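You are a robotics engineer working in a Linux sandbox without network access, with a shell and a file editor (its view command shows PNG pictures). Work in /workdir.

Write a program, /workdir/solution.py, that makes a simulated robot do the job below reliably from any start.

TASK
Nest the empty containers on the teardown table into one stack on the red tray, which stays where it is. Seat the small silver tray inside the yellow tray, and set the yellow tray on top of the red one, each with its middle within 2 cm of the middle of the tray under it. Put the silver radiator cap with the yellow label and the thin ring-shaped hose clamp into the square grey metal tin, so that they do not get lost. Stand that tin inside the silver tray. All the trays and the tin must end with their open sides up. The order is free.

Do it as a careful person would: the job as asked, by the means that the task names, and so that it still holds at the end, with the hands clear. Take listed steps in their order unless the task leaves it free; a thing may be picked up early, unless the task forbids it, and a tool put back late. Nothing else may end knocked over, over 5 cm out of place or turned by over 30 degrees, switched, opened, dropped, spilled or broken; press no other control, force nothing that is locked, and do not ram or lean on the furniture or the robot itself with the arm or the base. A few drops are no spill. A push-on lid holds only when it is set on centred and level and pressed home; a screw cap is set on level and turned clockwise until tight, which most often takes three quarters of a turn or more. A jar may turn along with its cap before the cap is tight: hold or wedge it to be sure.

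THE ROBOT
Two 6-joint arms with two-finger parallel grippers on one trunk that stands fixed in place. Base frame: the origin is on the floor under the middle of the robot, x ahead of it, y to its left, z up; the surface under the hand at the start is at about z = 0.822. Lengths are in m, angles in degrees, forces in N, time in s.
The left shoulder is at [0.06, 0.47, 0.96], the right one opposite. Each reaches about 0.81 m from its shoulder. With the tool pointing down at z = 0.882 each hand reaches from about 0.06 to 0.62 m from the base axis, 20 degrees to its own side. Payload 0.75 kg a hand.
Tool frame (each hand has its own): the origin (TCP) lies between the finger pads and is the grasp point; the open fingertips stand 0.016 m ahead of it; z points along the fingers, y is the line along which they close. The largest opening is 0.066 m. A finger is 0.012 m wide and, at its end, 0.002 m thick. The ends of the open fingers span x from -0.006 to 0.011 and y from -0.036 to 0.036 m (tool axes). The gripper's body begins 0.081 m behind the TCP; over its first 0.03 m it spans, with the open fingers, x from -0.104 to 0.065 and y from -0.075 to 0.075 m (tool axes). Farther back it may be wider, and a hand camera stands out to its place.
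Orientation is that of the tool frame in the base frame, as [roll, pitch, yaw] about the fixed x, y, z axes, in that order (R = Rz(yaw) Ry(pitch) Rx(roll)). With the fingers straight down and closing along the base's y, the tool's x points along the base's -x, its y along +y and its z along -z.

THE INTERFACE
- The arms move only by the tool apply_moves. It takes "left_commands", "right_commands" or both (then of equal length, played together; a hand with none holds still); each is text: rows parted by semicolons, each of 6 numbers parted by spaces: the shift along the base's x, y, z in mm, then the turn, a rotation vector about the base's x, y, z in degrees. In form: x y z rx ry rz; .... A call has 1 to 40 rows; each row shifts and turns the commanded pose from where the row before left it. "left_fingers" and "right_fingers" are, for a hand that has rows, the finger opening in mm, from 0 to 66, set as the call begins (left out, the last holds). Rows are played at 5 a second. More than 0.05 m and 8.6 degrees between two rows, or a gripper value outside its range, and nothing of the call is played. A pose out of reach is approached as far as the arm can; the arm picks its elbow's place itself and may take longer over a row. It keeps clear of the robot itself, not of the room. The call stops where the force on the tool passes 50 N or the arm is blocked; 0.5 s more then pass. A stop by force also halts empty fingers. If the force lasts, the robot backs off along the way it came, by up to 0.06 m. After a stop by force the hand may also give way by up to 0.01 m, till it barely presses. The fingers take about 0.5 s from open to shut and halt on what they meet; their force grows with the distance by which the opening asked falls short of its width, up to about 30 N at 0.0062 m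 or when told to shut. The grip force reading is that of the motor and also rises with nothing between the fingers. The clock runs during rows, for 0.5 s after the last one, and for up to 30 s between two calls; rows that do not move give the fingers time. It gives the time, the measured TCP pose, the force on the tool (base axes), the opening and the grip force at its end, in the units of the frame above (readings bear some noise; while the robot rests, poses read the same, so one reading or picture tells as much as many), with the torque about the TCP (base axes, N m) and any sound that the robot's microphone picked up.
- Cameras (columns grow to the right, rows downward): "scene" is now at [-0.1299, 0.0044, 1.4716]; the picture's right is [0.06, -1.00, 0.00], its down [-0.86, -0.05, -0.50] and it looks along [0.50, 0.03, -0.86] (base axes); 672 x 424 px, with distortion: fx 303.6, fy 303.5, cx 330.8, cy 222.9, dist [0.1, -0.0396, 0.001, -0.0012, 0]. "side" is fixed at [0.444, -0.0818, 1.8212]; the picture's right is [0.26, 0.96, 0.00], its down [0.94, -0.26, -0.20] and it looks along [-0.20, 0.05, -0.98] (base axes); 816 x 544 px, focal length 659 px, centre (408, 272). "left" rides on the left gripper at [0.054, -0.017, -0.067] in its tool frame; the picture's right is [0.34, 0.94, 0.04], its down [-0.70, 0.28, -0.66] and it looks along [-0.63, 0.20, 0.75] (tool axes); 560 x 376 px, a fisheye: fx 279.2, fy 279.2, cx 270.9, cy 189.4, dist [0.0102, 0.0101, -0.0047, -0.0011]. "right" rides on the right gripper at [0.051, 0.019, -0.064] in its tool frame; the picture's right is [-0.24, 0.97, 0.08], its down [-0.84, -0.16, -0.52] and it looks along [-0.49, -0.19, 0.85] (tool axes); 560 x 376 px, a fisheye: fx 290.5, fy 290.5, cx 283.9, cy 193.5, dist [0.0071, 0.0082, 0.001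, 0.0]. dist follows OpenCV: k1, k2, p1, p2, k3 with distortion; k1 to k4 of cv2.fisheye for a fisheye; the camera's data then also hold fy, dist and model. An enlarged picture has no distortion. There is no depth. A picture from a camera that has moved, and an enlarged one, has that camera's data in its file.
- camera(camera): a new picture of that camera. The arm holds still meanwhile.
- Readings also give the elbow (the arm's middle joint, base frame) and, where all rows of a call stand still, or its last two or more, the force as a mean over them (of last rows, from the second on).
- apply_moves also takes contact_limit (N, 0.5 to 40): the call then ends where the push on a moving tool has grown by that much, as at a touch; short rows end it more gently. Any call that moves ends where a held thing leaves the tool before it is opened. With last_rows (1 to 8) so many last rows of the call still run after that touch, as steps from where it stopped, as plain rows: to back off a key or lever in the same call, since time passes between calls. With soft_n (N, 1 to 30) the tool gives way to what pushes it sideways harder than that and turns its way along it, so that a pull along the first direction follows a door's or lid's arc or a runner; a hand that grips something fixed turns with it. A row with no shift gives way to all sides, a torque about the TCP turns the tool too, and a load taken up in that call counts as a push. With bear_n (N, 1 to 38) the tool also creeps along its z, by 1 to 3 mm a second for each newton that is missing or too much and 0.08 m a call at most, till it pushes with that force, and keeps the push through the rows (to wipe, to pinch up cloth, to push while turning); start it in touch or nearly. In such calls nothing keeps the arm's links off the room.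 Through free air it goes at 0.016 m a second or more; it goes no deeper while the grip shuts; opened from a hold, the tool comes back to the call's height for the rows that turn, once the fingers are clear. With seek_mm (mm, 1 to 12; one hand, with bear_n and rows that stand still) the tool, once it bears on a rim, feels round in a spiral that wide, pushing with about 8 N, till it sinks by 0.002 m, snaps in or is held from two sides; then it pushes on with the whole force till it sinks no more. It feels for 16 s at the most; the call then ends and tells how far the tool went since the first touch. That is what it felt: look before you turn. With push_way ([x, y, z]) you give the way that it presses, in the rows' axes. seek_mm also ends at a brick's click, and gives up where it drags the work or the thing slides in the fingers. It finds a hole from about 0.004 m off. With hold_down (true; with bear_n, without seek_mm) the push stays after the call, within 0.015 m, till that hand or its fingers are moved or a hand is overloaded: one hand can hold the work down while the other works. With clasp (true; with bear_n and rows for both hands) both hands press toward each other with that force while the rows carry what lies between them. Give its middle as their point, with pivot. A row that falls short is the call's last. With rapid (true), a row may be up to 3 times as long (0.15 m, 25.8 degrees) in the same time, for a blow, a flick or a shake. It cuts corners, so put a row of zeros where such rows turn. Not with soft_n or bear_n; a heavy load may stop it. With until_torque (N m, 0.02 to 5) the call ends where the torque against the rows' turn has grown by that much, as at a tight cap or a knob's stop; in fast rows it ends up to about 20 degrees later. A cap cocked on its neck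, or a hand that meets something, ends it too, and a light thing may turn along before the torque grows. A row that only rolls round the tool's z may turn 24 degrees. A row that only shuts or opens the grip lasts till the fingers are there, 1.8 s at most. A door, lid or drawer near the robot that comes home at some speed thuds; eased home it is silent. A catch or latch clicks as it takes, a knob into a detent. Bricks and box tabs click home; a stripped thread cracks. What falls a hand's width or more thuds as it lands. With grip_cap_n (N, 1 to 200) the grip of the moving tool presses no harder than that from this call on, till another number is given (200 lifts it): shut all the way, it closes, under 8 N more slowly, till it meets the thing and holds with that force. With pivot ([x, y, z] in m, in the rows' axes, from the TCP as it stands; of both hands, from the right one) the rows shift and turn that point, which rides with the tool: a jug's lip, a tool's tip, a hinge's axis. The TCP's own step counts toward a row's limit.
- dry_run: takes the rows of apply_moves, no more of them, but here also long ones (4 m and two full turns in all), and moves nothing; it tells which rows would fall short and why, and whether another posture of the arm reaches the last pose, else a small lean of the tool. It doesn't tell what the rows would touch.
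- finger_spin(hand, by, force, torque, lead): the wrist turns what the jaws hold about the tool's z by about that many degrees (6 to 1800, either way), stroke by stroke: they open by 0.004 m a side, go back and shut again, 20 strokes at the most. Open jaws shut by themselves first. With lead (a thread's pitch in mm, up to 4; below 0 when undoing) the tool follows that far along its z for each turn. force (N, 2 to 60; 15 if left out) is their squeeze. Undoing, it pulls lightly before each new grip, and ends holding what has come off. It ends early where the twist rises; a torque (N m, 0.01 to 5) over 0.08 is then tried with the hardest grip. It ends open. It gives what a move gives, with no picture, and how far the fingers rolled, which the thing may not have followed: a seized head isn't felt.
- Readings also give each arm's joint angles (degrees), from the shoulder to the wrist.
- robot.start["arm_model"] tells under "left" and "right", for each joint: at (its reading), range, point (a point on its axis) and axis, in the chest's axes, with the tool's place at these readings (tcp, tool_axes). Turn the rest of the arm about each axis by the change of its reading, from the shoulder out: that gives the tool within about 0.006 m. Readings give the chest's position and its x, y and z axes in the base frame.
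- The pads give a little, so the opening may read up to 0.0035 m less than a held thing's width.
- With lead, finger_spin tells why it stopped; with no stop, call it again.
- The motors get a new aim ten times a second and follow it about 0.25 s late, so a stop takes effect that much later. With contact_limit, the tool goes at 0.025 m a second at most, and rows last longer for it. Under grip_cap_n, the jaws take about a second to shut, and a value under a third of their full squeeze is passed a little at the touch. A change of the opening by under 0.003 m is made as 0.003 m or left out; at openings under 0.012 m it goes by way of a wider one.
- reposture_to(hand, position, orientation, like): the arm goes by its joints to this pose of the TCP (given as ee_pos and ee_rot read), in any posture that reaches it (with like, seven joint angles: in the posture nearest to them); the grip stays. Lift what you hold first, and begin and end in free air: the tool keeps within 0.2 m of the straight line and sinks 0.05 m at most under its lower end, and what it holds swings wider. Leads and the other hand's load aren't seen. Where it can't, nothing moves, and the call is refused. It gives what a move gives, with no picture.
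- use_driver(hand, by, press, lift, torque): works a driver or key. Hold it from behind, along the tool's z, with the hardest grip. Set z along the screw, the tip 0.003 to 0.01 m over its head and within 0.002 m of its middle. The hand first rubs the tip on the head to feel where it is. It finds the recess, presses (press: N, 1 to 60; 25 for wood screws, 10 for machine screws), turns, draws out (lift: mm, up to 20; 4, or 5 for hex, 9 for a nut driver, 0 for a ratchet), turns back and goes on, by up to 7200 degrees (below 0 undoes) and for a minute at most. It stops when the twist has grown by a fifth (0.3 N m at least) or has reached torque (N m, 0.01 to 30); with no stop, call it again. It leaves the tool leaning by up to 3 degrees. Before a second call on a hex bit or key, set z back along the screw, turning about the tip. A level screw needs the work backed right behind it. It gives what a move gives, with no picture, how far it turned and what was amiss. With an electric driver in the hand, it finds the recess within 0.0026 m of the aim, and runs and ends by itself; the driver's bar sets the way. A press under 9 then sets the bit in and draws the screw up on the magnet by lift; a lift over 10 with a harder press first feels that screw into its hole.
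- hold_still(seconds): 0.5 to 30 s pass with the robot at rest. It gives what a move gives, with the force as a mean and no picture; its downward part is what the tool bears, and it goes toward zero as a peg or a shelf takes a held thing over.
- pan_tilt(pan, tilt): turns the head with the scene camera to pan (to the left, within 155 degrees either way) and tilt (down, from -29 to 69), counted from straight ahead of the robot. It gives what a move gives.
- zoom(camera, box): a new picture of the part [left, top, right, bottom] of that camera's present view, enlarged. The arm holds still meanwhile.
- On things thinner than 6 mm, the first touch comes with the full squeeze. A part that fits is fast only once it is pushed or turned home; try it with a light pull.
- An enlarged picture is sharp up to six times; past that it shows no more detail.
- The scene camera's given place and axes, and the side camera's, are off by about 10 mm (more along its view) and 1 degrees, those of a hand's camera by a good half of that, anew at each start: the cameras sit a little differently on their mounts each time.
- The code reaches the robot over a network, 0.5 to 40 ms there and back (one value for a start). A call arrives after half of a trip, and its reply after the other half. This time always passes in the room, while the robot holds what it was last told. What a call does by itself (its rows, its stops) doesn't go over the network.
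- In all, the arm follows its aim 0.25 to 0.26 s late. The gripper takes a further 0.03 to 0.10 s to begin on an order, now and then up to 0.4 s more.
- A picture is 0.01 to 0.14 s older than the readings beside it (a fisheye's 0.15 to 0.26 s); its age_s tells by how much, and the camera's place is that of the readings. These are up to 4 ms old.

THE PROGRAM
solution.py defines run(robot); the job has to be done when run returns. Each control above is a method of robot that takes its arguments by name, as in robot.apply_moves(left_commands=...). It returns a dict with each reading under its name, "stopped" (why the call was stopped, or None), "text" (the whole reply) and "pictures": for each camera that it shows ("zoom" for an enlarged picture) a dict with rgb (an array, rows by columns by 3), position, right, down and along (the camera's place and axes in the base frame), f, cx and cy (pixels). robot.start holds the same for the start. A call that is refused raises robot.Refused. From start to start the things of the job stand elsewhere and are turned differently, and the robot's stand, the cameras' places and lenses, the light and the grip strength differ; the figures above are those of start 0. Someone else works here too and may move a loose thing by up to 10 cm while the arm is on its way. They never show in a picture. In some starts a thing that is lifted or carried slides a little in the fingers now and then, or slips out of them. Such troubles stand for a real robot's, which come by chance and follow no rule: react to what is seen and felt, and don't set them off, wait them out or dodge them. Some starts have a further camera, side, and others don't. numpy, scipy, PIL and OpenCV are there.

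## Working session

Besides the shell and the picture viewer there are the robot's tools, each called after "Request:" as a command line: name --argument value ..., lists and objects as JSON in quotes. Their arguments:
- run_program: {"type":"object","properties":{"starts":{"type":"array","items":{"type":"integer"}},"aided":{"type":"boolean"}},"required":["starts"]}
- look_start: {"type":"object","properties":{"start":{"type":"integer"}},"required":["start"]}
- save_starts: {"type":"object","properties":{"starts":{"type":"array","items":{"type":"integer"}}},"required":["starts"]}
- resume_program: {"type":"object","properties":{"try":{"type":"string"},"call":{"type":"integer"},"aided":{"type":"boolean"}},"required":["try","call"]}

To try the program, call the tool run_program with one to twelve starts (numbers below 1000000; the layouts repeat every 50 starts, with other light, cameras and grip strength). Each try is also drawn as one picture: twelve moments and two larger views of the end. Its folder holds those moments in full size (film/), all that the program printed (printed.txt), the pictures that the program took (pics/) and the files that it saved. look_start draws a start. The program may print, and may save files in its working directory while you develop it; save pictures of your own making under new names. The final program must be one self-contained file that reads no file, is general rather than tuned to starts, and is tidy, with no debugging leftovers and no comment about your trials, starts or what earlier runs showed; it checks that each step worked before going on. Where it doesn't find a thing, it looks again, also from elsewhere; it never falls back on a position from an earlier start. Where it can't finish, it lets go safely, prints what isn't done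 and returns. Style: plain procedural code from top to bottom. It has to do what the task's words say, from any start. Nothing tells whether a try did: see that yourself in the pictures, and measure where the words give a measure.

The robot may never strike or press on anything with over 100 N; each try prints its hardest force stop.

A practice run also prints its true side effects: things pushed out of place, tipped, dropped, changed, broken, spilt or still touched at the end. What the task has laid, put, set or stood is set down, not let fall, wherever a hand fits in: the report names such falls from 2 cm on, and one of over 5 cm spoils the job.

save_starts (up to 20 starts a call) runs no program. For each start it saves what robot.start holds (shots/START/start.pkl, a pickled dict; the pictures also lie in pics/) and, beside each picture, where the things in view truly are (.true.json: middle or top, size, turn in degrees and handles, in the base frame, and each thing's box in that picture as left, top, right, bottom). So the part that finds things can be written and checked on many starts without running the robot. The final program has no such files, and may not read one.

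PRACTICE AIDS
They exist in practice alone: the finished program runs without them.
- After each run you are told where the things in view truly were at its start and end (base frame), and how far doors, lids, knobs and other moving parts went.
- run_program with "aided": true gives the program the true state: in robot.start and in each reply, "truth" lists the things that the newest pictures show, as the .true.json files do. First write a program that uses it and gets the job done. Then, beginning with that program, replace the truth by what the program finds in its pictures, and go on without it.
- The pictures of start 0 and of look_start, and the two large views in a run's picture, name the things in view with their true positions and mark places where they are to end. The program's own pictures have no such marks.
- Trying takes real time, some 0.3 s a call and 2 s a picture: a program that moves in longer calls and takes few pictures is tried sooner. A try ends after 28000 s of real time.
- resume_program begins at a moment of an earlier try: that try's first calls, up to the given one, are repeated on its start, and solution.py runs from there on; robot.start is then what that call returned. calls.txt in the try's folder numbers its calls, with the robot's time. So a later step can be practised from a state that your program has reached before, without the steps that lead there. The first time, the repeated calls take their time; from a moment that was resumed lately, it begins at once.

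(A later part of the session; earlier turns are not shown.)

```bash
cd /workdir && cat > summ.py <<'E'
import pickle,json,glob,os,sys
for s in sorted(map(int,os.listdir('shots'))):
    d=pickle.load(open(f'shots/{s}/start.pkl','rb'))
    T={}
    for f in glob.glob(f'shots/{s}/pics/*.true.json'):
        for t in json.load(open(f))['things']: T[t['name']]=t
    print(s,list(d['pictures']),d['left_ee_pos'],d['right_ee_pos'],d['head pan, tilt'],d['pictures']['scene']['position'])
    for n,t in sorted(T.items()):
        print('    ',n.ljust(14),t['centre'],t['size'],t['yaw'],t['tilt'],t['foot_top_z'])
E
python3 summ.py; python3 --version; python3 -c "import torch" ; python3 -c "import sklearn"; python3 -c "import numba"; which gcc g++
```

```text
0 ['scene', 'right', 'left', 'side'] [0.2804, 0.0749, 1.0768] [0.3038, -0.1827, 1.1155] [3.2, 59.9] [-0.1299  0.0044  1.4716]
     bolt tray      [0.349, 0.233, 0.836] [0.13, 0.1, 0.028] -84.0 0 [0.822, 0.85]
     hose clamp     [0.341, 0.006, 0.828] [0.047, 0.039, 0.012] 126.0 0 [0.822, 0.834]
     parts tray     [0.473, -0.041, 0.842] [0.2, 0.14, 0.04] -87.0 0 [0.822, 0.862]
     radiator cap   [0.352, -0.197, 0.835] [0.066, 0.045, 0.026] -141.0 0 [0.822, 0.847]
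     screw tin      [0.384, -0.293, 0.857] [0.08, 0.08, 0.07] -70.0 0 [0.822, 0.892]
     sorting tray   [0.493, 0.188, 0.842] [0.2, 0.14, 0.04] -87.0 0 [0.822, 0.862]
1 ['scene', 'right', 'left', 'side'] [0.2874, 0.0396, 1.0668] [0.2992, -0.1915, 1.136] [-15.9, 54.6] [-0.1289 -0.0222  1.4838]
     bolt tray      [0.351, 0.022, 0.826] [0.13, 0.1, 0.028] -89.0 0 [0.812, 0.84]
     fitted oil filter [0.673, -0.242, 0.903] [0.075, 0.075, 0.088] -96.0 0 [0.859, 0.947]
     hose clamp     [0.349, -0.103, 0.818] [0.047, 0.039, 0.012] 24.0 0 [0.812, 0.824]
     parts tray     [0.496, -0.112, 0.832] [0.2, 0.14, 0.04] 91.0 0 [0.812, 0.852]
     radiator cap   [0.322, -0.26, 0.825] [0.066, 0.045, 0.026] -102.0 0 [0.812, 0.838]
     screw tin      [0.532, -0.303, 0.847] [0.08, 0.08, 0.07] 158.0 0 [0.812, 0.882]
     sorting tray   [0.496, 0.112, 0.832] [0.2, 0.14, 0.04] -86.0 0 [0.812, 0.852]
2 ['scene', 'right', 'left', 'side'] [0.274, 0.0963, 1.0744] [0.3068, -0.1776, 1.0748] [0.7, 44.1] [-1.1410e-01  1.1000e-03  1.4998e+00]
     bolt tray      [0.376, 0.269, 0.833] [0.13, 0.1, 0.028] -99.0 0 [0.819, 0.847]
     fitted oil filter [0.7, -0.263, 0.909] [0.075, 0.075, 0.088] -140.0 0 [0.865, 0.953]
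     hose clamp     [0.348, -0.005, 0.825] [0.047, 0.039, 0.012] -117.0 0 [0.819, 0.831]
     parts tray     [0.496, -0.12, 0.839] [0.2, 0.14, 0.04] 74.0 0 [0.819, 0.859]
     radiator cap   [0.335, -0.243, 0.831] [0.066, 0.045, 0.026] 87.0 0 [0.819, 0.844]
     screw tin      [0.515, -0.297, 0.854] [0.08, 0.08, 0.07] -90.0 0 [0.819, 0.889]
     sorting tray   [0.512, 0.183, 0.839] [0.2, 0.14, 0.04] -105.0 0 [0.819, 0.859]
3 ['scene', 'right', 'left', 'side'] [0.2765, 0.0886, 1.0756] [0.2582, -0.1328, 1.1259] [-15.8, 56.9] [-0.1316 -0.0214  1.4806]
     bolt tray      [0.344, 0.199, 0.835] [0.13, 0.1, 0.028] -92.0 0 [0.821, 0.849]
     fitted oil filter [0.627, -0.228, 0.911] [0.075, 0.075, 0.088] -132.0 0 [0.867, 0.955]
     hose clamp     [0.328, -0.077, 0.827] [0.047, 0.039, 0.012] 168.0 0 [0.821, 0.833]
     parts tray     [0.465, -0.1, 0.841] [0.2, 0.14, 0.04] -119.0 0 [0.821, 0.861]
     radiator cap   [0.336, -0.343, 0.833] [0.066, 0.045, 0.026] -172.0 0 [0.821, 0.846]
     screw tin      [0.473, -0.337, 0.856] [0.08, 0.08, 0.07] -77.0 0 [0.821, 0.891]
     sorting tray   [0.482, 0.217, 0.841] [0.2, 0.14, 0.04] -92.0 0 [0.821, 0.861]
4 ['scene', 'right', 'left', 'side'] [0.2882, 0.0356, 1.0654] [0.3489, -0.3423, 1.1193] [-8.1, 56.9] [-0.1295 -0.011   1.4806]
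     bolt tray      [0.308, 0.043, 0.826] [0.13, 0.1, 0.028] -95.0 0 [0.812, 0.84]
     fitted oil filter [0.6, -0.284, 0.902] [0.075, 0.075, 0.088] -109.0 0 [0.858, 0.946]
     hose clamp     [0.28, -0.222, 0.818] [0.047, 0.039, 0.012] -11.0 0 [0.812, 0.824]
     oil filter housing [0.6, -0.284, 0.835] [0.15, 0.11, 0.046] -109.0 0 [0.812, 0.858]
     parts tray     [0.436, -0.166, 0.832] [0.2, 0.14, 0.04] -28.0 0 [0.812, 0.852]
     piston tray    [0.61, 0.138, 0.827] [0.22, 0.12, 0.03] -94.0 0 [0.812, 0.842]
     radiator cap   [0.301, -0.326, 0.825] [0.066, 0.045, 0.026] 7.0 0 [0.812, 0.837]
     screw tin      [0.404, -0.46, 0.847] [0.08, 0.08, 0.07] 5.0 0 [0.812, 0.882]
     sorting tray   [0.449, 0.223, 0.832] [0.2, 0.14, 0.04] -89.0 0 [0.812, 0.852]
     wiring harness [0.571, -0.597, 0.839] [0.163, 0.136, 0.055] -120.0 0 [0.812, 0.867]
5 ['scene', 'right', 'left', 'side'] [0.2727, 0.1006, 1.0806] [0.262, -0.1253, 1.1026] [-3.7, 52.0] [-0.1227 -0.0054  1.4876]
     bolt tray      [0.324, 0.153, 0.84] [0.13, 0.1, 0.028] -85.0 0 [0.826, 0.854]
     hose clamp     [0.344, -0.095, 0.832] [0.047, 0.039, 0.012] 165.0 0 [0.826, 0.838]
     parts tray     [0.475, -0.029, 0.846] [0.2, 0.14, 0.04] -85.0 0 [0.826, 0.866]
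     radiator cap   [0.344, -0.226, 0.838] [0.066, 0.045, 0.026] 128.0 0 [0.826, 0.851]
     screw tin      [0.552, -0.196, 0.861] [0.08, 0.08, 0.07] 111.0 0 [0.826, 0.896]
     sorting tray   [0.44, 0.344, 0.846] [0.2, 0.14, 0.04] -104.0 0 [0.826, 0.866]
6 ['scene', 'right', 'left', 'side'] [0.2823, 0.0676, 1.0748] [0.3285, -0.2593, 1.0766] [-10.5, 47.8] [-0.1193 -0.0162  1.494 ]
     bolt tray      [0.333, 0.047, 0.834] [0.13, 0.1, 0.028] -92.0 0 [0.82, 0.848]
     fitted oil filter [0.648, -0.202, 0.91] [0.075, 0.075, 0.088] -112.0 0 [0.866, 0.954]
     hose clamp     [0.347, -0.091, 0.826] [0.047, 0.039, 0.012] -70.0 0 [0.82, 0.832]
     oil filter housing [0.648, -0.202, 0.843] [0.15, 0.11, 0.046] -112.0 0 [0.82, 0.866]
     parts tray     [0.523, -0.086, 0.84] [0.2, 0.14, 0.04] 75.0 0 [0.82, 0.86]
     radiator cap   [0.321, -0.304, 0.832] [0.066, 0.045, 0.026] -101.0 0 [0.82, 0.845]
     screw tin      [0.448, -0.391, 0.855] [0.08, 0.08, 0.07] 65.0 0 [0.82, 0.89]
     sorting tray   [0.466, 0.174, 0.84] [0.2, 0.14, 0.04] -85.0 0 [0.82, 0.86]
7 ['scene', 'right', 'left', 'side'] [0.2781, 0.0823, 1.0807] [0.3125, -0.1672, 1.0814] [4.9, 49.7] [-0.1203  0.0074  1.491 ]
     bolt tray      [0.375, 0.127, 0.839] [0.13, 0.1, 0.028] -86.0 0 [0.825, 0.853]
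     fitted oil filter [0.721, -0.17, 0.916] [0.075, 0.075, 0.088] -89.0 0 [0.872, 0.96]
     hose clamp     [0.373, -0.105, 0.831] [0.047, 0.039, 0.012] 88.0 0 [0.825, 0.837]
     parts tray     [0.541, -0.054, 0.845] [0.2, 0.14, 0.04] 106.0 0 [0.825, 0.865]
     radiator cap   [0.423, -0.293, 0.838] [0.066, 0.045, 0.026] -94.0 0 [0.825, 0.851]
     screw tin      [0.54, -0.225, 0.86] [0.08, 0.08, 0.07] -170.0 0 [0.825, 0.895]
     sorting tray   [0.516, 0.235, 0.845] [0.2, 0.14, 0.04] -88.0 0 [0.825, 0.865]
8 ['scene', 'right', 'left', 'side'] [0.3001, 0.4706, 1.1577] [0.2746, -0.2245, 1.164] [-18.4, 52.3] [-0.1273 -0.0265  1.487 ]
     bolt tray      [0.329, 0.045, 0.833] [0.13, 0.1, 0.028] -95.0 0 [0.819, 0.847]
     hose clamp     [0.286, -0.135, 0.825] [0.047, 0.039, 0.012] -62.0 0 [0.819, 0.831]
     parts tray     [0.446, -0.178, 0.839] [0.2, 0.14, 0.04] 156.0 0 [0.819, 0.859]
     radiator cap   [0.325, -0.341, 0.831] [0.066, 0.045, 0.026] -36.0 0 [0.819, 0.844]
     rocker arm     [0.597, 0.461, 0.829] [0.062, 0.018, 0.021] -119.0 0 [0.819, 0.84]
     screw tin      [0.451, -0.41, 0.854] [0.08, 0.08, 0.07] 88.0 0 [0.819, 0.889]
     sorting tray   [0.475, 0.062, 0.839] [0.2, 0.14, 0.04] -94.0 0 [0.819, 0.859]
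     valve spring   [0.569, 0.389, 0.845] [0.032, 0.03, 0.052] 152.0 0 [0.819, 0.871]
9 ['scene', 'right', 'left', 'side'] [0.2704, 0.1057, 1.0743] [0.2753, -0.0923, 1.1183] [6.8, 50.2] [-0.1212  0.0103  1.4902]
     bolt tray      [0.363, 0.248, 0.833] [0.13, 0.1, 0.028] -80.0 0 [0.819, 0.847]
     hose clamp     [0.362, 0.054, 0.825] [0.047, 0.039, 0.012] -46.0 0 [0.819, 0.831]
     parts tray     [0.504, 0.015, 0.839] [0.2, 0.14, 0.04] -81.0 0 [0.819, 0.859]
     radiator cap   [0.394, -0.145, 0.832] [0.066, 0.045, 0.026] 99.0 0 [0.819, 0.845]
     screw tin      [0.48, -0.278, 0.854] [0.08, 0.08, 0.07] 36.0 0 [0.819, 0.889]
     sorting tray   [0.496, 0.298, 0.839] [0.2, 0.14, 0.04] -77.0 0 [0.819, 0.859]
10 ['scene', 'right', 'left', 'side'] [0.2899, 0.0173, 1.0796] [0.2998, -0.2918, 1.1114] [-9.9, 42.7] [-0.1142 -0.0163  1.5021]
     bolt tray      [0.378, 0.083, 0.839] [0.13, 0.1, 0.028] -83.0 0 [0.825, 0.853]
     fitted oil filter [0.683, -0.333, 0.916] [0.075, 0.075, 0.088] -141.0 0 [0.872, 0.96]
     hose clamp     [0.4, -0.28, 0.831] [0.047, 0.039, 0.012] 172.0 0 [0.825, 0.837]
     parts tray     [0.516, -0.089, 0.845] [0.2, 0.14, 0.04] 87.0 0 [0.825, 0.865]
     radiator cap   [0.307, -0.376, 0.838] [0.066, 0.045, 0.026] 102.0 0 [0.825, 0.851]
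     screw tin      [0.433, -0.359, 0.86] [0.08, 0.08, 0.07] -145.0 0 [0.825, 0.895]
     sorting tray   [0.538, 0.126, 0.845] [0.2, 0.14, 0.04] -96.0 0 [0.825, 0.865]
11 ['scene', 'right', 'left', 'side'] [0.2761, 0.0907, 1.0973] [0.2638, -0.1214, 1.0682] [1.0, 60.8] [-1.3380e-01  1.3000e-03  1.4755e+00]
     bolt tray      [0.303, 0.147, 0.826] [0.13, 0.1, 0.028] -90.0 0 [0.812, 0.84]
     fitted oil filter [0.613, -0.215, 0.903] [0.075, 0.075, 0.088] -108.0 0 [0.859, 0.947]
     hose clamp     [0.288, -0.049, 0.818] [0.047, 0.039, 0.012] 36.0 0 [0.812, 0.824]
     oil filter housing [0.613, -0.215, 0.835] [0.15, 0.11, 0.046] -108.0 0 [0.812, 0.858]
     parts tray     [0.42, -0.074, 0.832] [0.2, 0.14, 0.04] 64.0 0 [0.812, 0.852]
     piston tray    [0.595, 0.185, 0.827] [0.22, 0.12, 0.03] -100.0 0 [0.812, 0.842]
     radiator cap   [0.377, -0.373, 0.825] [0.066, 0.045, 0.026] 88.0 0 [0.812, 0.838]
     screw tin      [0.375, -0.278, 0.847] [0.08, 0.08, 0.07] 75.0 0 [0.812, 0.882]
     sorting tray   [0.447, 0.272, 0.832] [0.2, 0.14, 0.04] -95.0 0 [0.812, 0.852]
12 ['scene', 'right', 'left', 'side'] [0.2864, 0.05, 1.0747] [0.2983, -0.1915, 1.1215] [-18.3, 52.3] [-0.1272 -0.0263  1.4872]
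     bolt tray      [0.376, 0.186, 0.834] [0.13, 0.1, 0.028] -109.0 0 [0.82, 0.848]
     fitted oil filter [0.674, -0.174, 0.91] [0.075, 0.075, 0.088] -114.0 0 [0.866, 0.954]
     hose clamp     [0.359, -0.012, 0.826] [0.047, 0.039, 0.012] -154.0 0 [0.82, 0.832]
     parts tray     [0.476, -0.144, 0.84] [0.2, 0.14, 0.04] -12.0 0 [0.82, 0.86]
     radiator cap   [0.339, -0.289, 0.833] [0.066, 0.045, 0.026] 23.0 0 [0.82, 0.846]
     screw tin      [0.498, -0.354, 0.855] [0.08, 0.08, 0.07] 61.0 0 [0.82, 0.89]
     sorting tray   [0.495, 0.064, 0.84] [0.2, 0.14, 0.04] -103.0 0 [0.82, 0.86]
13 ['scene', 'right', 'left', 'side'] [0.2806, 0.0726, 1.0838] [0.294, -0.1993, 1.128] [-8.9, 43.5] [-0.1147 -0.0144  1.5008]
     bolt tray      [0.345, 0.197, 0.842] [0.13, 0.1, 0.028] -87.0 0 [0.828, 0.856]
     hose clamp     [0.368, -0.022, 0.834] [0.047, 0.039, 0.012] -138.0 0 [0.828, 0.84]
     parts tray     [0.506, -0.082, 0.848] [0.2, 0.14, 0.04] -79.0 0 [0.828, 0.868]
     radiator cap   [0.526, -0.241, 0.841] [0.066, 0.045, 0.026] 87.0 0 [0.828, 0.854]
     screw tin      [0.51, -0.38, 0.863] [0.08, 0.08, 0.07] 84.0 0 [0.828, 0.898]
     sorting tray   [0.492, 0.169, 0.848] [0.2, 0.14, 0.04] -92.0 0 [0.828, 0.868]
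14 ['scene', 'right', 'left', 'side'] [0.2637, 0.1207, 1.0717] [0.2661, -0.1156, 1.0718] [-9.9, 45.2] [-0.1166 -0.0158  1.498 ]
     bolt tray      [0.344, 0.225, 0.83] [0.13, 0.1, 0.028] -85.0 0 [0.816, 0.844]
     fitted oil filter [0.626, -0.137, 0.906] [0.075, 0.075, 0.088] -85.0 0 [0.862, 0.95]
     hose clamp     [0.343, -0.205, 0.822] [0.047, 0.039, 0.012] -143.0 0 [0.816, 0.828]
     oil filter housing [0.626, -0.137, 0.839] [0.15, 0.11, 0.046] -85.0 0 [0.816, 0.862]
     parts tray     [0.392, 0.008, 0.836] [0.2, 0.14, 0.04] 124.0 0 [0.816, 0.856]
     radiator cap   [0.46, -0.21, 0.829] [0.066, 0.045, 0.026] -149.0 0 [0.816, 0.841]
     screw tin      [0.485, -0.316, 0.851] [0.08, 0.08, 0.07] 50.0 0 [0.816, 0.886]
     sorting tray   [0.476, 0.276, 0.836] [0.2, 0.14, 0.04] -85.0 0 [0.816, 0.856]
15 ['scene', 'right', 'left', 'side'] [0.2788, 0.0832, 1.0656] [0.3135, -0.1646, 1.0671] [6.7, 48.9] [-0.1197  0.0102  1.4922]
     bolt tray      [0.375, 0.117, 0.825] [0.13, 0.1, 0.028] -90.0 0 [0.811, 0.839]
     fitted oil filter [0.697, -0.19, 0.902] [0.075, 0.075, 0.088] -108.0 0 [0.858, 0.946]
     hose clamp     [0.35, -0.058, 0.817] [0.047, 0.039, 0.012] 126.0 0 [0.811, 0.823]
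     parts tray     [0.478, -0.155, 0.831] [0.2, 0.14, 0.04] -7.0 0 [0.811, 0.851]
     radiator cap   [0.319, -0.272, 0.824] [0.066, 0.045, 0.026] -141.0 0 [0.811, 0.837]
     screw tin      [0.428, -0.325, 0.846] [0.08, 0.08, 0.07] 144.0 0 [0.811, 0.881]
     sorting tray   [0.529, 0.275, 0.831] [0.2, 0.14, 0.04] -98.0 0 [0.811, 0.851]
16 ['scene', 'right', 'left', 'side'] [0.269, 0.1084, 1.0749] [0.3112, -0.1698, 1.1121] [5.8, 44.5] [-0.115   0.0093  1.4991]
     bolt tray      [0.327, 0.181, 0.833] [0.13, 0.1, 0.028] -82.0 0 [0.819, 0.847]
     fitted oil filter [0.684, -0.185, 0.909] [0.075, 0.075, 0.088] -101.0 0 [0.865, 0.953]
     hose clamp     [0.334, 0.011, 0.825] [0.047, 0.039, 0.012] 115.0 0 [0.819, 0.831]
     parts tray     [0.509, -0.079, 0.839] [0.2, 0.14, 0.04] -89.0 0 [0.819, 0.859]
     radiator cap   [0.366, -0.161, 0.832] [0.066, 0.045, 0.026] 1.0 0 [0.819, 0.844]
     screw tin      [0.422, -0.266, 0.854] [0.08, 0.08, 0.07] 173.0 0 [0.819, 0.889]
     sorting tray   [0.47, 0.243, 0.839] [0.2, 0.14, 0.04] -90.0 0 [0.819, 0.859]
17 ['scene', 'right', 'left', 'side'] [0.2888, 0.028, 1.0767] [0.3456, -0.2361, 1.0779] [5.1, 39.9] [-0.1107  0.0087  1.5068]
     bolt tray      [0.322, 0.087, 0.836] [0.13, 0.1, 0.028] -81.0 0 [0.822, 0.85]
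     fitted oil filter [0.672, -0.143, 0.912] [0.075, 0.075, 0.088] -72.0 0 [0.868, 0.956]
     hose clamp     [0.323, -0.087, 0.828] [0.047, 0.039, 0.012] 68.0 0 [0.822, 0.834]
     oil filter housing [0.672, -0.143, 0.845] [0.15, 0.11, 0.046] -72.0 0 [0.822, 0.868]
     parts tray     [0.484, -0.155, 0.842] [0.2, 0.14, 0.04] -54.0 0 [0.822, 0.862]
     radiator cap   [0.339, -0.314, 0.835] [0.066, 0.045, 0.026] 38.0 0 [0.822, 0.848]
     screw tin      [0.515, -0.353, 0.857] [0.08, 0.08, 0.07] 17.0 0 [0.822, 0.892]
     sorting tray   [0.451, 0.22, 0.842] [0.2, 0.14, 0.04] -80.0 0 [0.822, 0.862]
18 ['scene', 'right', 'left', 'side'] [0.278, 0.0846, 1.1193] [0.2665, -0.1135, 1.0846] [-9.7, 53.8] [-0.1259 -0.0138  1.4849]
     bolt tray      [0.326, 0.179, 0.844] [0.13, 0.1, 0.028] -90.0 0 [0.83, 0.858]
     fitted oil filter [0.652, -0.168, 0.92] [0.075, 0.075, 0.088] -82.0 0 [0.876, 0.964]
     hose clamp     [0.312, 0.018, 0.836] [0.047, 0.039, 0.012] -179.0 0 [0.83, 0.842]
     oil filter housing [0.652, -0.168, 0.853] [0.15, 0.11, 0.046] -82.0 0 [0.83, 0.876]
     parts tray     [0.442, -0.04, 0.85] [0.2, 0.14, 0.04] -79.0 0 [0.83, 0.87]
     radiator cap   [0.326, -0.198, 0.842] [0.066, 0.045, 0.026] -81.0 0 [0.83, 0.855]
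     screw tin      [0.514, -0.242, 0.865] [0.08, 0.08, 0.07] 8.0 0 [0.83, 0.9]
     sorting tray   [0.468, 0.231, 0.85] [0.2, 0.14, 0.04] -86.0 0 [0.83, 0.87]
19 ['scene', 'right', 'left', 'side'] [0.2807, 0.0728, 1.0809] [0.3008, -0.1876, 1.081] [-11.0, 52.9] [-0.1252 -0.0158  1.4862]
     bolt tray      [0.329, 0.085, 0.839] [0.13, 0.1, 0.028] -92.0 0 [0.825, 0.853]
     coolant tank cap [0.709, -0.051, 0.947] [0.052, 0.052, 0.018] -136.0 0 [0.938, 0.956]
     fitted oil filter [0.66, -0.255, 0.916] [0.075, 0.075, 0.088] -123.0 0 [0.872, 0.96]
     hose clamp     [0.326, -0.041, 0.831] [0.047, 0.039, 0.012] 154.0 0 [0.825, 0.837]
     oil filter housing [0.66, -0.255, 0.848] [0.15, 0.11, 0.046] -123.0 0 [0.825, 0.871]
     parts tray     [0.499, -0.104, 0.845] [0.2, 0.14, 0.04] 75.0 0 [0.825, 0.865]
     piston tray    [0.633, 0.184, 0.84] [0.22, 0.12, 0.03] -92.0 0 [0.825, 0.855]
     radiator cap   [0.319, -0.376, 0.838] [0.066, 0.045, 0.026] -144.0 0 [0.825, 0.851]
     screw tin      [0.432, -0.327, 0.86] [0.08, 0.08, 0.07] 28.0 0 [0.825, 0.895]
     sorting tray   [0.468, 0.246, 0.845] [0.2, 0.14, 0.04] -91.0 0 [0.825, 0.865]
20 ['scene', 'right', 'left', 'side'] [0.2823, 0.0682, 1.0676] [0.2667, -0.1141, 1.0686] [1.4, 58.0] [-0.1302  0.0019  1.4791]
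     bolt tray      [0.343, 0.139, 0.827] [0.13, 0.1, 0.028] -84.0 0 [0.813, 0.841]
     hose clamp     [0.393, -0.139, 0.819] [0.047, 0.039, 0.012] 45.0 0 [0.813, 0.825]
     parts tray     [0.49, -0.046, 0.833] [0.2, 0.14, 0.04] 107.0 0 [0.813, 0.853]
     radiator cap   [0.416, -0.32, 0.825] [0.066, 0.045, 0.026] 107.0 0 [0.813, 0.838]
     screw tin      [0.496, -0.251, 0.848] [0.08, 0.08, 0.07] -90.0 0 [0.813, 0.883]
     sorting tray   [0.478, 0.261, 0.833] [0.2, 0.14, 0.04] -83.0 0 [0.813, 0.853]
21 ['scene', 'right', 'left', 'side'] [0.2817, 0.0702, 1.0772] [0.3058, -0.1772, 1.0774] [-6.5, 47.0] [-0.1176 -0.0102  1.4952]
     bolt tray      [0.318, 0.237, 0.836] [0.13, 0.1, 0.028] -84.0 0 [0.822, 0.85]
     fitted oil filter [0.707, -0.218, 0.912] [0.075, 0.075, 0.088] -89.0 0 [0.868, 0.956]
     hose clamp     [0.435, -0.186, 0.828] [0.047, 0.039, 0.012] -136.0 0 [0.822, 0.834]
     parts tray     [0.484, -0.069, 0.842] [0.2, 0.14, 0.04] 170.0 0 [0.822, 0.862]
     radiator cap   [0.399, -0.327, 0.834] [0.066, 0.045, 0.026] -7.0 0 [0.822, 0.847]
     screw tin      [0.566, -0.244, 0.857] [0.08, 0.08, 0.07] -140.0 0 [0.822, 0.892]
     sorting tray   [0.481, 0.254, 0.842] [0.2, 0.14, 0.04] -87.0 0 [0.822, 0.862]
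22 ['scene', 'right', 'left', 'side'] [0.2861, 0.0505, 1.0656] [0.3074, -0.1762, 1.0666] [1.9, 52.4] [-0.1231  0.0028  1.487 ]
     bolt tray      [0.31, 0.12, 0.825] [0.13, 0.1, 0.028] -93.0 0 [0.811, 0.839]
     fitted oil filter [0.625, -0.177, 0.902] [0.075, 0.075, 0.088] -103.0 0 [0.858, 0.946]
     hose clamp     [0.318, -0.103, 0.817] [0.047, 0.039, 0.012] -173.0 0 [0.811, 0.823]
     oil filter housing [0.625, -0.177, 0.834] [0.15, 0.11, 0.046] -103.0 0 [0.811, 0.857]
     parts tray     [0.477, -0.121, 0.831] [0.2, 0.14, 0.04] 79.0 0 [0.811, 0.851]
     piston tray    [0.616, 0.204, 0.826] [0.22, 0.12, 0.03] -91.0 0 [0.811, 0.841]
     radiator cap   [0.297, -0.245, 0.824] [0.066, 0.045, 0.026] 93.0 0 [0.811, 0.837]
     screw tin      [0.385, -0.333, 0.846] [0.08, 0.08, 0.07] -63.0 0 [0.811, 0.881]
     sorting tray   [0.446, 0.191, 0.831] [0.2, 0.14, 0.04] -88.0 0 [0.811, 0.851]
23 ['scene', 'right', 'left', 'side'] [0.261, 0.1274, 1.0964] [0.2647, -0.1182, 1.0667] [6.1, 51.4] [-0.1223  0.009   1.4885]
     bolt tray      [0.374, 0.088, 0.825] [0.13, 0.1, 0.028] -87.0 0 [0.811, 0.839]
     hose clamp     [0.358, -0.084, 0.817] [0.047, 0.039, 0.012] 91.0 0 [0.811, 0.823]
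     parts tray     [0.51, -0.019, 0.831] [0.2, 0.14, 0.04] -91.0 0 [0.811, 0.851]
     radiator cap   [0.423, -0.211, 0.824] [0.066, 0.045, 0.026] -49.0 0 [0.811, 0.837]
     screw tin      [0.585, -0.214, 0.846] [0.08, 0.08, 0.07] -86.0 0 [0.811, 0.881]
     sorting tray   [0.46, 0.298, 0.831] [0.2, 0.14, 0.04] -93.0 0 [0.811, 0.851]
24 ['scene', 'right', 'left', 'side'] [0.2901, 0.017, 1.0674] [0.2723, -0.2267, 1.1464] [-16.4, 46.2] [-0.1199 -0.0256  1.4965]
     bolt tray      [0.29, 0.023, 0.827] [0.13, 0.1, 0.028] -100.0 0 [0.813, 0.841]
     coolant tank   [0.685, -0.016, 0.869] [0.17, 0.11, 0.112] -138.0 0 [0.813, 0.925]
     coolant tank cap [0.662, -0.036, 0.934] [0.052, 0.052, 0.018] -138.0 0 [0.925, 0.943]
     fitted oil filter [0.62, -0.241, 0.903] [0.075, 0.075, 0.088] -93.0 0 [0.859, 0.947]
     hose clamp     [0.291, -0.206, 0.819] [0.047, 0.039, 0.012] -21.0 0 [0.813, 0.825]
     parts tray     [0.459, -0.183, 0.833] [0.2, 0.14, 0.04] 80.0 0 [0.813, 0.853]
     piston tray    [0.594, 0.186, 0.828] [0.22, 0.12, 0.03] -90.0 0 [0.813, 0.843]
     radiator cap   [0.297, -0.383, 0.826] [0.066, 0.045, 0.026] 136.0 0 [0.813, 0.838]
     screw tin      [0.424, -0.369, 0.848] [0.08, 0.08, 0.07] -109.0 0 [0.813, 0.883]
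     sorting tray   [0.438, 0.185, 0.833] [0.2, 0.14, 0.04] -92.0 0 [0.813, 0.853]
25 ['scene', 'right', 'left', 'side'] [0.289, 0.0316, 1.0803] [0.4225, -0.3915, 1.0825] [-1.1, 50.1] [-0.1204 -0.0016  1.4904]
     bolt tray      [0.324, 0.086, 0.84] [0.13, 0.1, 0.028] -89.0 0 [0.826, 0.854]
     coolant tank cap [0.739, -0.11, 0.947] [0.052, 0.052, 0.018] -96.0 0 [0.938, 0.956]
     fitted oil filter [0.619, -0.319, 0.916] [0.075, 0.075, 0.088] -44.0 0 [0.872, 0.96]
     hose clamp     [0.299, -0.155, 0.832] [0.047, 0.039, 0.012] -115.0 0 [0.826, 0.838]
     oil filter housing [0.619, -0.319, 0.849] [0.15, 0.11, 0.046] -44.0 0 [0.826, 0.872]
     parts tray     [0.459, -0.16, 0.846] [0.2, 0.14, 0.04] 178.0 0 [0.826, 0.866]
     piston tray    [0.624, 0.14, 0.841] [0.22, 0.12, 0.03] -84.0 0 [0.826, 0.856]
     radiator cap   [0.301, -0.337, 0.839] [0.066, 0.045, 0.026] -119.0 0 [0.826, 0.851]
     screw tin      [0.5, -0.418, 0.861] [0.08, 0.08, 0.07] -89.0 0 [0.826, 0.896]
     sorting tray   [0.461, 0.087, 0.846] [0.2, 0.14, 0.04] -91.0 0 [0.826, 0.866]
     wiring harness [0.574, -0.615, 0.853] [0.163, 0.136, 0.055] -81.0 0 [0.826, 0.881]
26 ['scene', 'right', 'left', 'side'] [0.2674, 0.1136, 1.0717] [0.2758, -0.0887, 1.072] [12.4, 51.1] [-0.1236  0.0184  1.4889]
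     bolt tray      [0.328, 0.159, 0.831] [0.13, 0.1, 0.028] -84.0 0 [0.817, 0.845]
     hose clamp     [0.391, -0.056, 0.823] [0.047, 0.039, 0.012] 98.0 0 [0.817, 0.829]
     parts tray     [0.516, 0.033, 0.837] [0.2, 0.14, 0.04] 108.0 0 [0.817, 0.857]
     radiator cap   [0.369, -0.133, 0.829] [0.066, 0.045, 0.026] 54.0 0 [0.817, 0.842]
     screw tin      [0.458, -0.243, 0.852] [0.08, 0.08, 0.07] -41.0 0 [0.817, 0.887]
     sorting tray   [0.46, 0.263, 0.837] [0.2, 0.14, 0.04] -87.0 0 [0.817, 0.857]
27 ['scene', 'right', 'left', 'side'] [0.3158, 0.16, 1.0858] [0.2752, -0.0894, 1.0847] [8.7, 57.9] [-0.1308  0.0116  1.4793]
     bolt tray      [0.299, 0.241, 0.843] [0.13, 0.1, 0.028] -75.0 0 [0.829, 0.857]
     fitted oil filter [0.643, -0.062, 0.92] [0.075, 0.075, 0.088] -110.0 0 [0.876, 0.964]
     hose clamp     [0.298, 0.04, 0.835] [0.047, 0.039, 0.012] 39.0 0 [0.829, 0.842]
     oil filter housing [0.643, -0.062, 0.852] [0.15, 0.11, 0.046] -110.0 0 [0.829, 0.875]
     parts tray     [0.447, 0.014, 0.849] [0.2, 0.14, 0.04] -101.0 0 [0.829, 0.869]
     piston tray    [0.601, 0.309, 0.844] [0.22, 0.12, 0.03] -86.0 0 [0.829, 0.859]
     radiator cap   [0.374, -0.125, 0.842] [0.066, 0.045, 0.026] -11.0 0 [0.829, 0.855]
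     screw tin      [0.489, -0.223, 0.864] [0.08, 0.08, 0.07] 127.0 0 [0.829, 0.899]
     sorting tray   [0.449, 0.344, 0.849] [0.2, 0.14, 0.04] -81.0 0 [0.829, 0.869]
28 ['scene', 'right', 'left', 'side'] [0.2806, 0.0767, 1.1019] [0.3598, -0.3017, 1.1129] [-0.6, 39.4] [-1.0990e-01 -1.0000e-03  1.5077e+00]
     bolt tray      [0.344, 0.08, 0.825] [0.13, 0.1, 0.028] -96.0 0 [0.811, 0.839]
     fitted oil filter [0.697, -0.217, 0.902] [0.075, 0.075, 0.088] -125.0 0 [0.858, 0.946]
     hose clamp     [0.395, -0.205, 0.817] [0.047, 0.039, 0.012] 69.0 0 [0.811, 0.823]
     oil filter housing [0.697, -0.217, 0.834] [0.15, 0.11, 0.046] -125.0 0 [0.811, 0.857]
     parts tray     [0.487, -0.104, 0.831] [0.2, 0.14, 0.04] 163.0 0 [0.811, 0.851]
     radiator cap   [0.332, -0.336, 0.824] [0.066, 0.045, 0.026] -93.0 0 [0.811, 0.837]
     screw tin      [0.545, -0.361, 0.846] [0.08, 0.08, 0.07] 158.0 0 [0.811, 0.881]
     sorting tray   [0.488, 0.236, 0.831] [0.2, 0.14, 0.04] -89.0 0 [0.811, 0.851]
     wiring harness [0.659, -0.502, 0.839] [0.163, 0.136, 0.055] -68.0 0 [0.811, 0.866]
29 ['scene', 'right', 'left', 'side'] [0.2723, 0.1005, 1.0774] [0.3121, -0.1684, 1.1115] [-10.1, 42.2] [-0.1138 -0.0166  1.503 ]
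     bolt tray      [0.364, 0.224, 0.835] [0.13, 0.1, 0.028] -95.0 0 [0.821, 0.849]
     fitted oil filter [0.669, -0.266, 0.911] [0.075, 0.075, 0.088] -92.0 0 [0.867, 0.955]
     hose clamp     [0.358, -0.015, 0.827] [0.047, 0.039, 0.012] 154.0 0 [0.821, 0.833]
     parts tray     [0.517, -0.095, 0.841] [0.2, 0.14, 0.04] 90.0 0 [0.821, 0.861]
     radiator cap   [0.356, -0.184, 0.834] [0.066, 0.045, 0.026] -66.0 0 [0.821, 0.846]
     screw tin      [0.519, -0.39, 0.856] [0.08, 0.08, 0.07] -123.0 0 [0.821, 0.891]
     sorting tray   [0.508, 0.152, 0.841] [0.2, 0.14, 0.04] -92.0 0 [0.821, 0.861]
Python 3.13.15Traceback (most recent call last):
  File "<string>", line 1, in <module>
    import torch
ModuleNotFoundError: No module named 'torch'
Traceback (most recent call last):
  File "<string>", line 1, in <module>
    import sklearn
ModuleNotFoundError: No module named 'sklearn'
Traceback (most recent call last):
  File "<string>", line 1, in <module>
    import numba
ModuleNotFoundError: No module named 'numba'
which: no gcc in (/usr/local/sbin:/usr/local/bin:/usr/sbin:/usr/bin:/sbin:/bin)
which: no g++ in (/usr/local/sbin:/usr/local/bin:/usr/sbin:/usr/bin:/sbin:/bin)
```

```bash
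cd /workdir && mkdir -p v && cat > mont.py <<'E'
import sys,cv2,numpy as np
def mont(files,out,cols=2,scale=1.0,labels=None):
    ims=[cv2.imread(f) if isinstance(f,str) else f for f in files]
    ims=[cv2.resize(i,None,fx=scale,fy=scale,interpolation=cv2.INTER_AREA if scale<1 else cv2.INTER_CUBIC) for i in ims]
    h=max(i.shape[0] for i in ims); w=max(i.shape[1] for i in ims)
    rows=(len(ims)+cols-1)//cols
    M=np.zeros((rows*h,cols*w,3),np.uint8)
    for k,i in enumerate(ims):
        i=i.copy()
        lab=labels[k] if labels else (files[k][-34:] if isinstance(files[k],str) else str(k))
        cv2.putText(i,lab,(3,14),0,0.45,(0,255,0),1)
        M[k//cols*h:k//cols*h+i.shape[0],k%cols*w:k%cols*w+i.shape[1]]=i
    cv2.imwrite(out,M)
if __name__=='__main__':
    mont(sys.argv[4:],sys.argv[1],int(sys.argv[2]),float(sys.argv[3]))
E
python3 mont.py v/a.png 3 1 shots/{1,2,3,4,5,8,11,14,20}/pics/000_scene.png; python3 mont.py v/b.png 3 0.8 shots/{1,2,3,4,5,8,11,14,20}/pics/000_side.png;  python3 mont.py v/c.png 3 1 shots/{1,2,3,4,5,8,11,14,20}/pics/000_right.png
```

```text
(no output)
```

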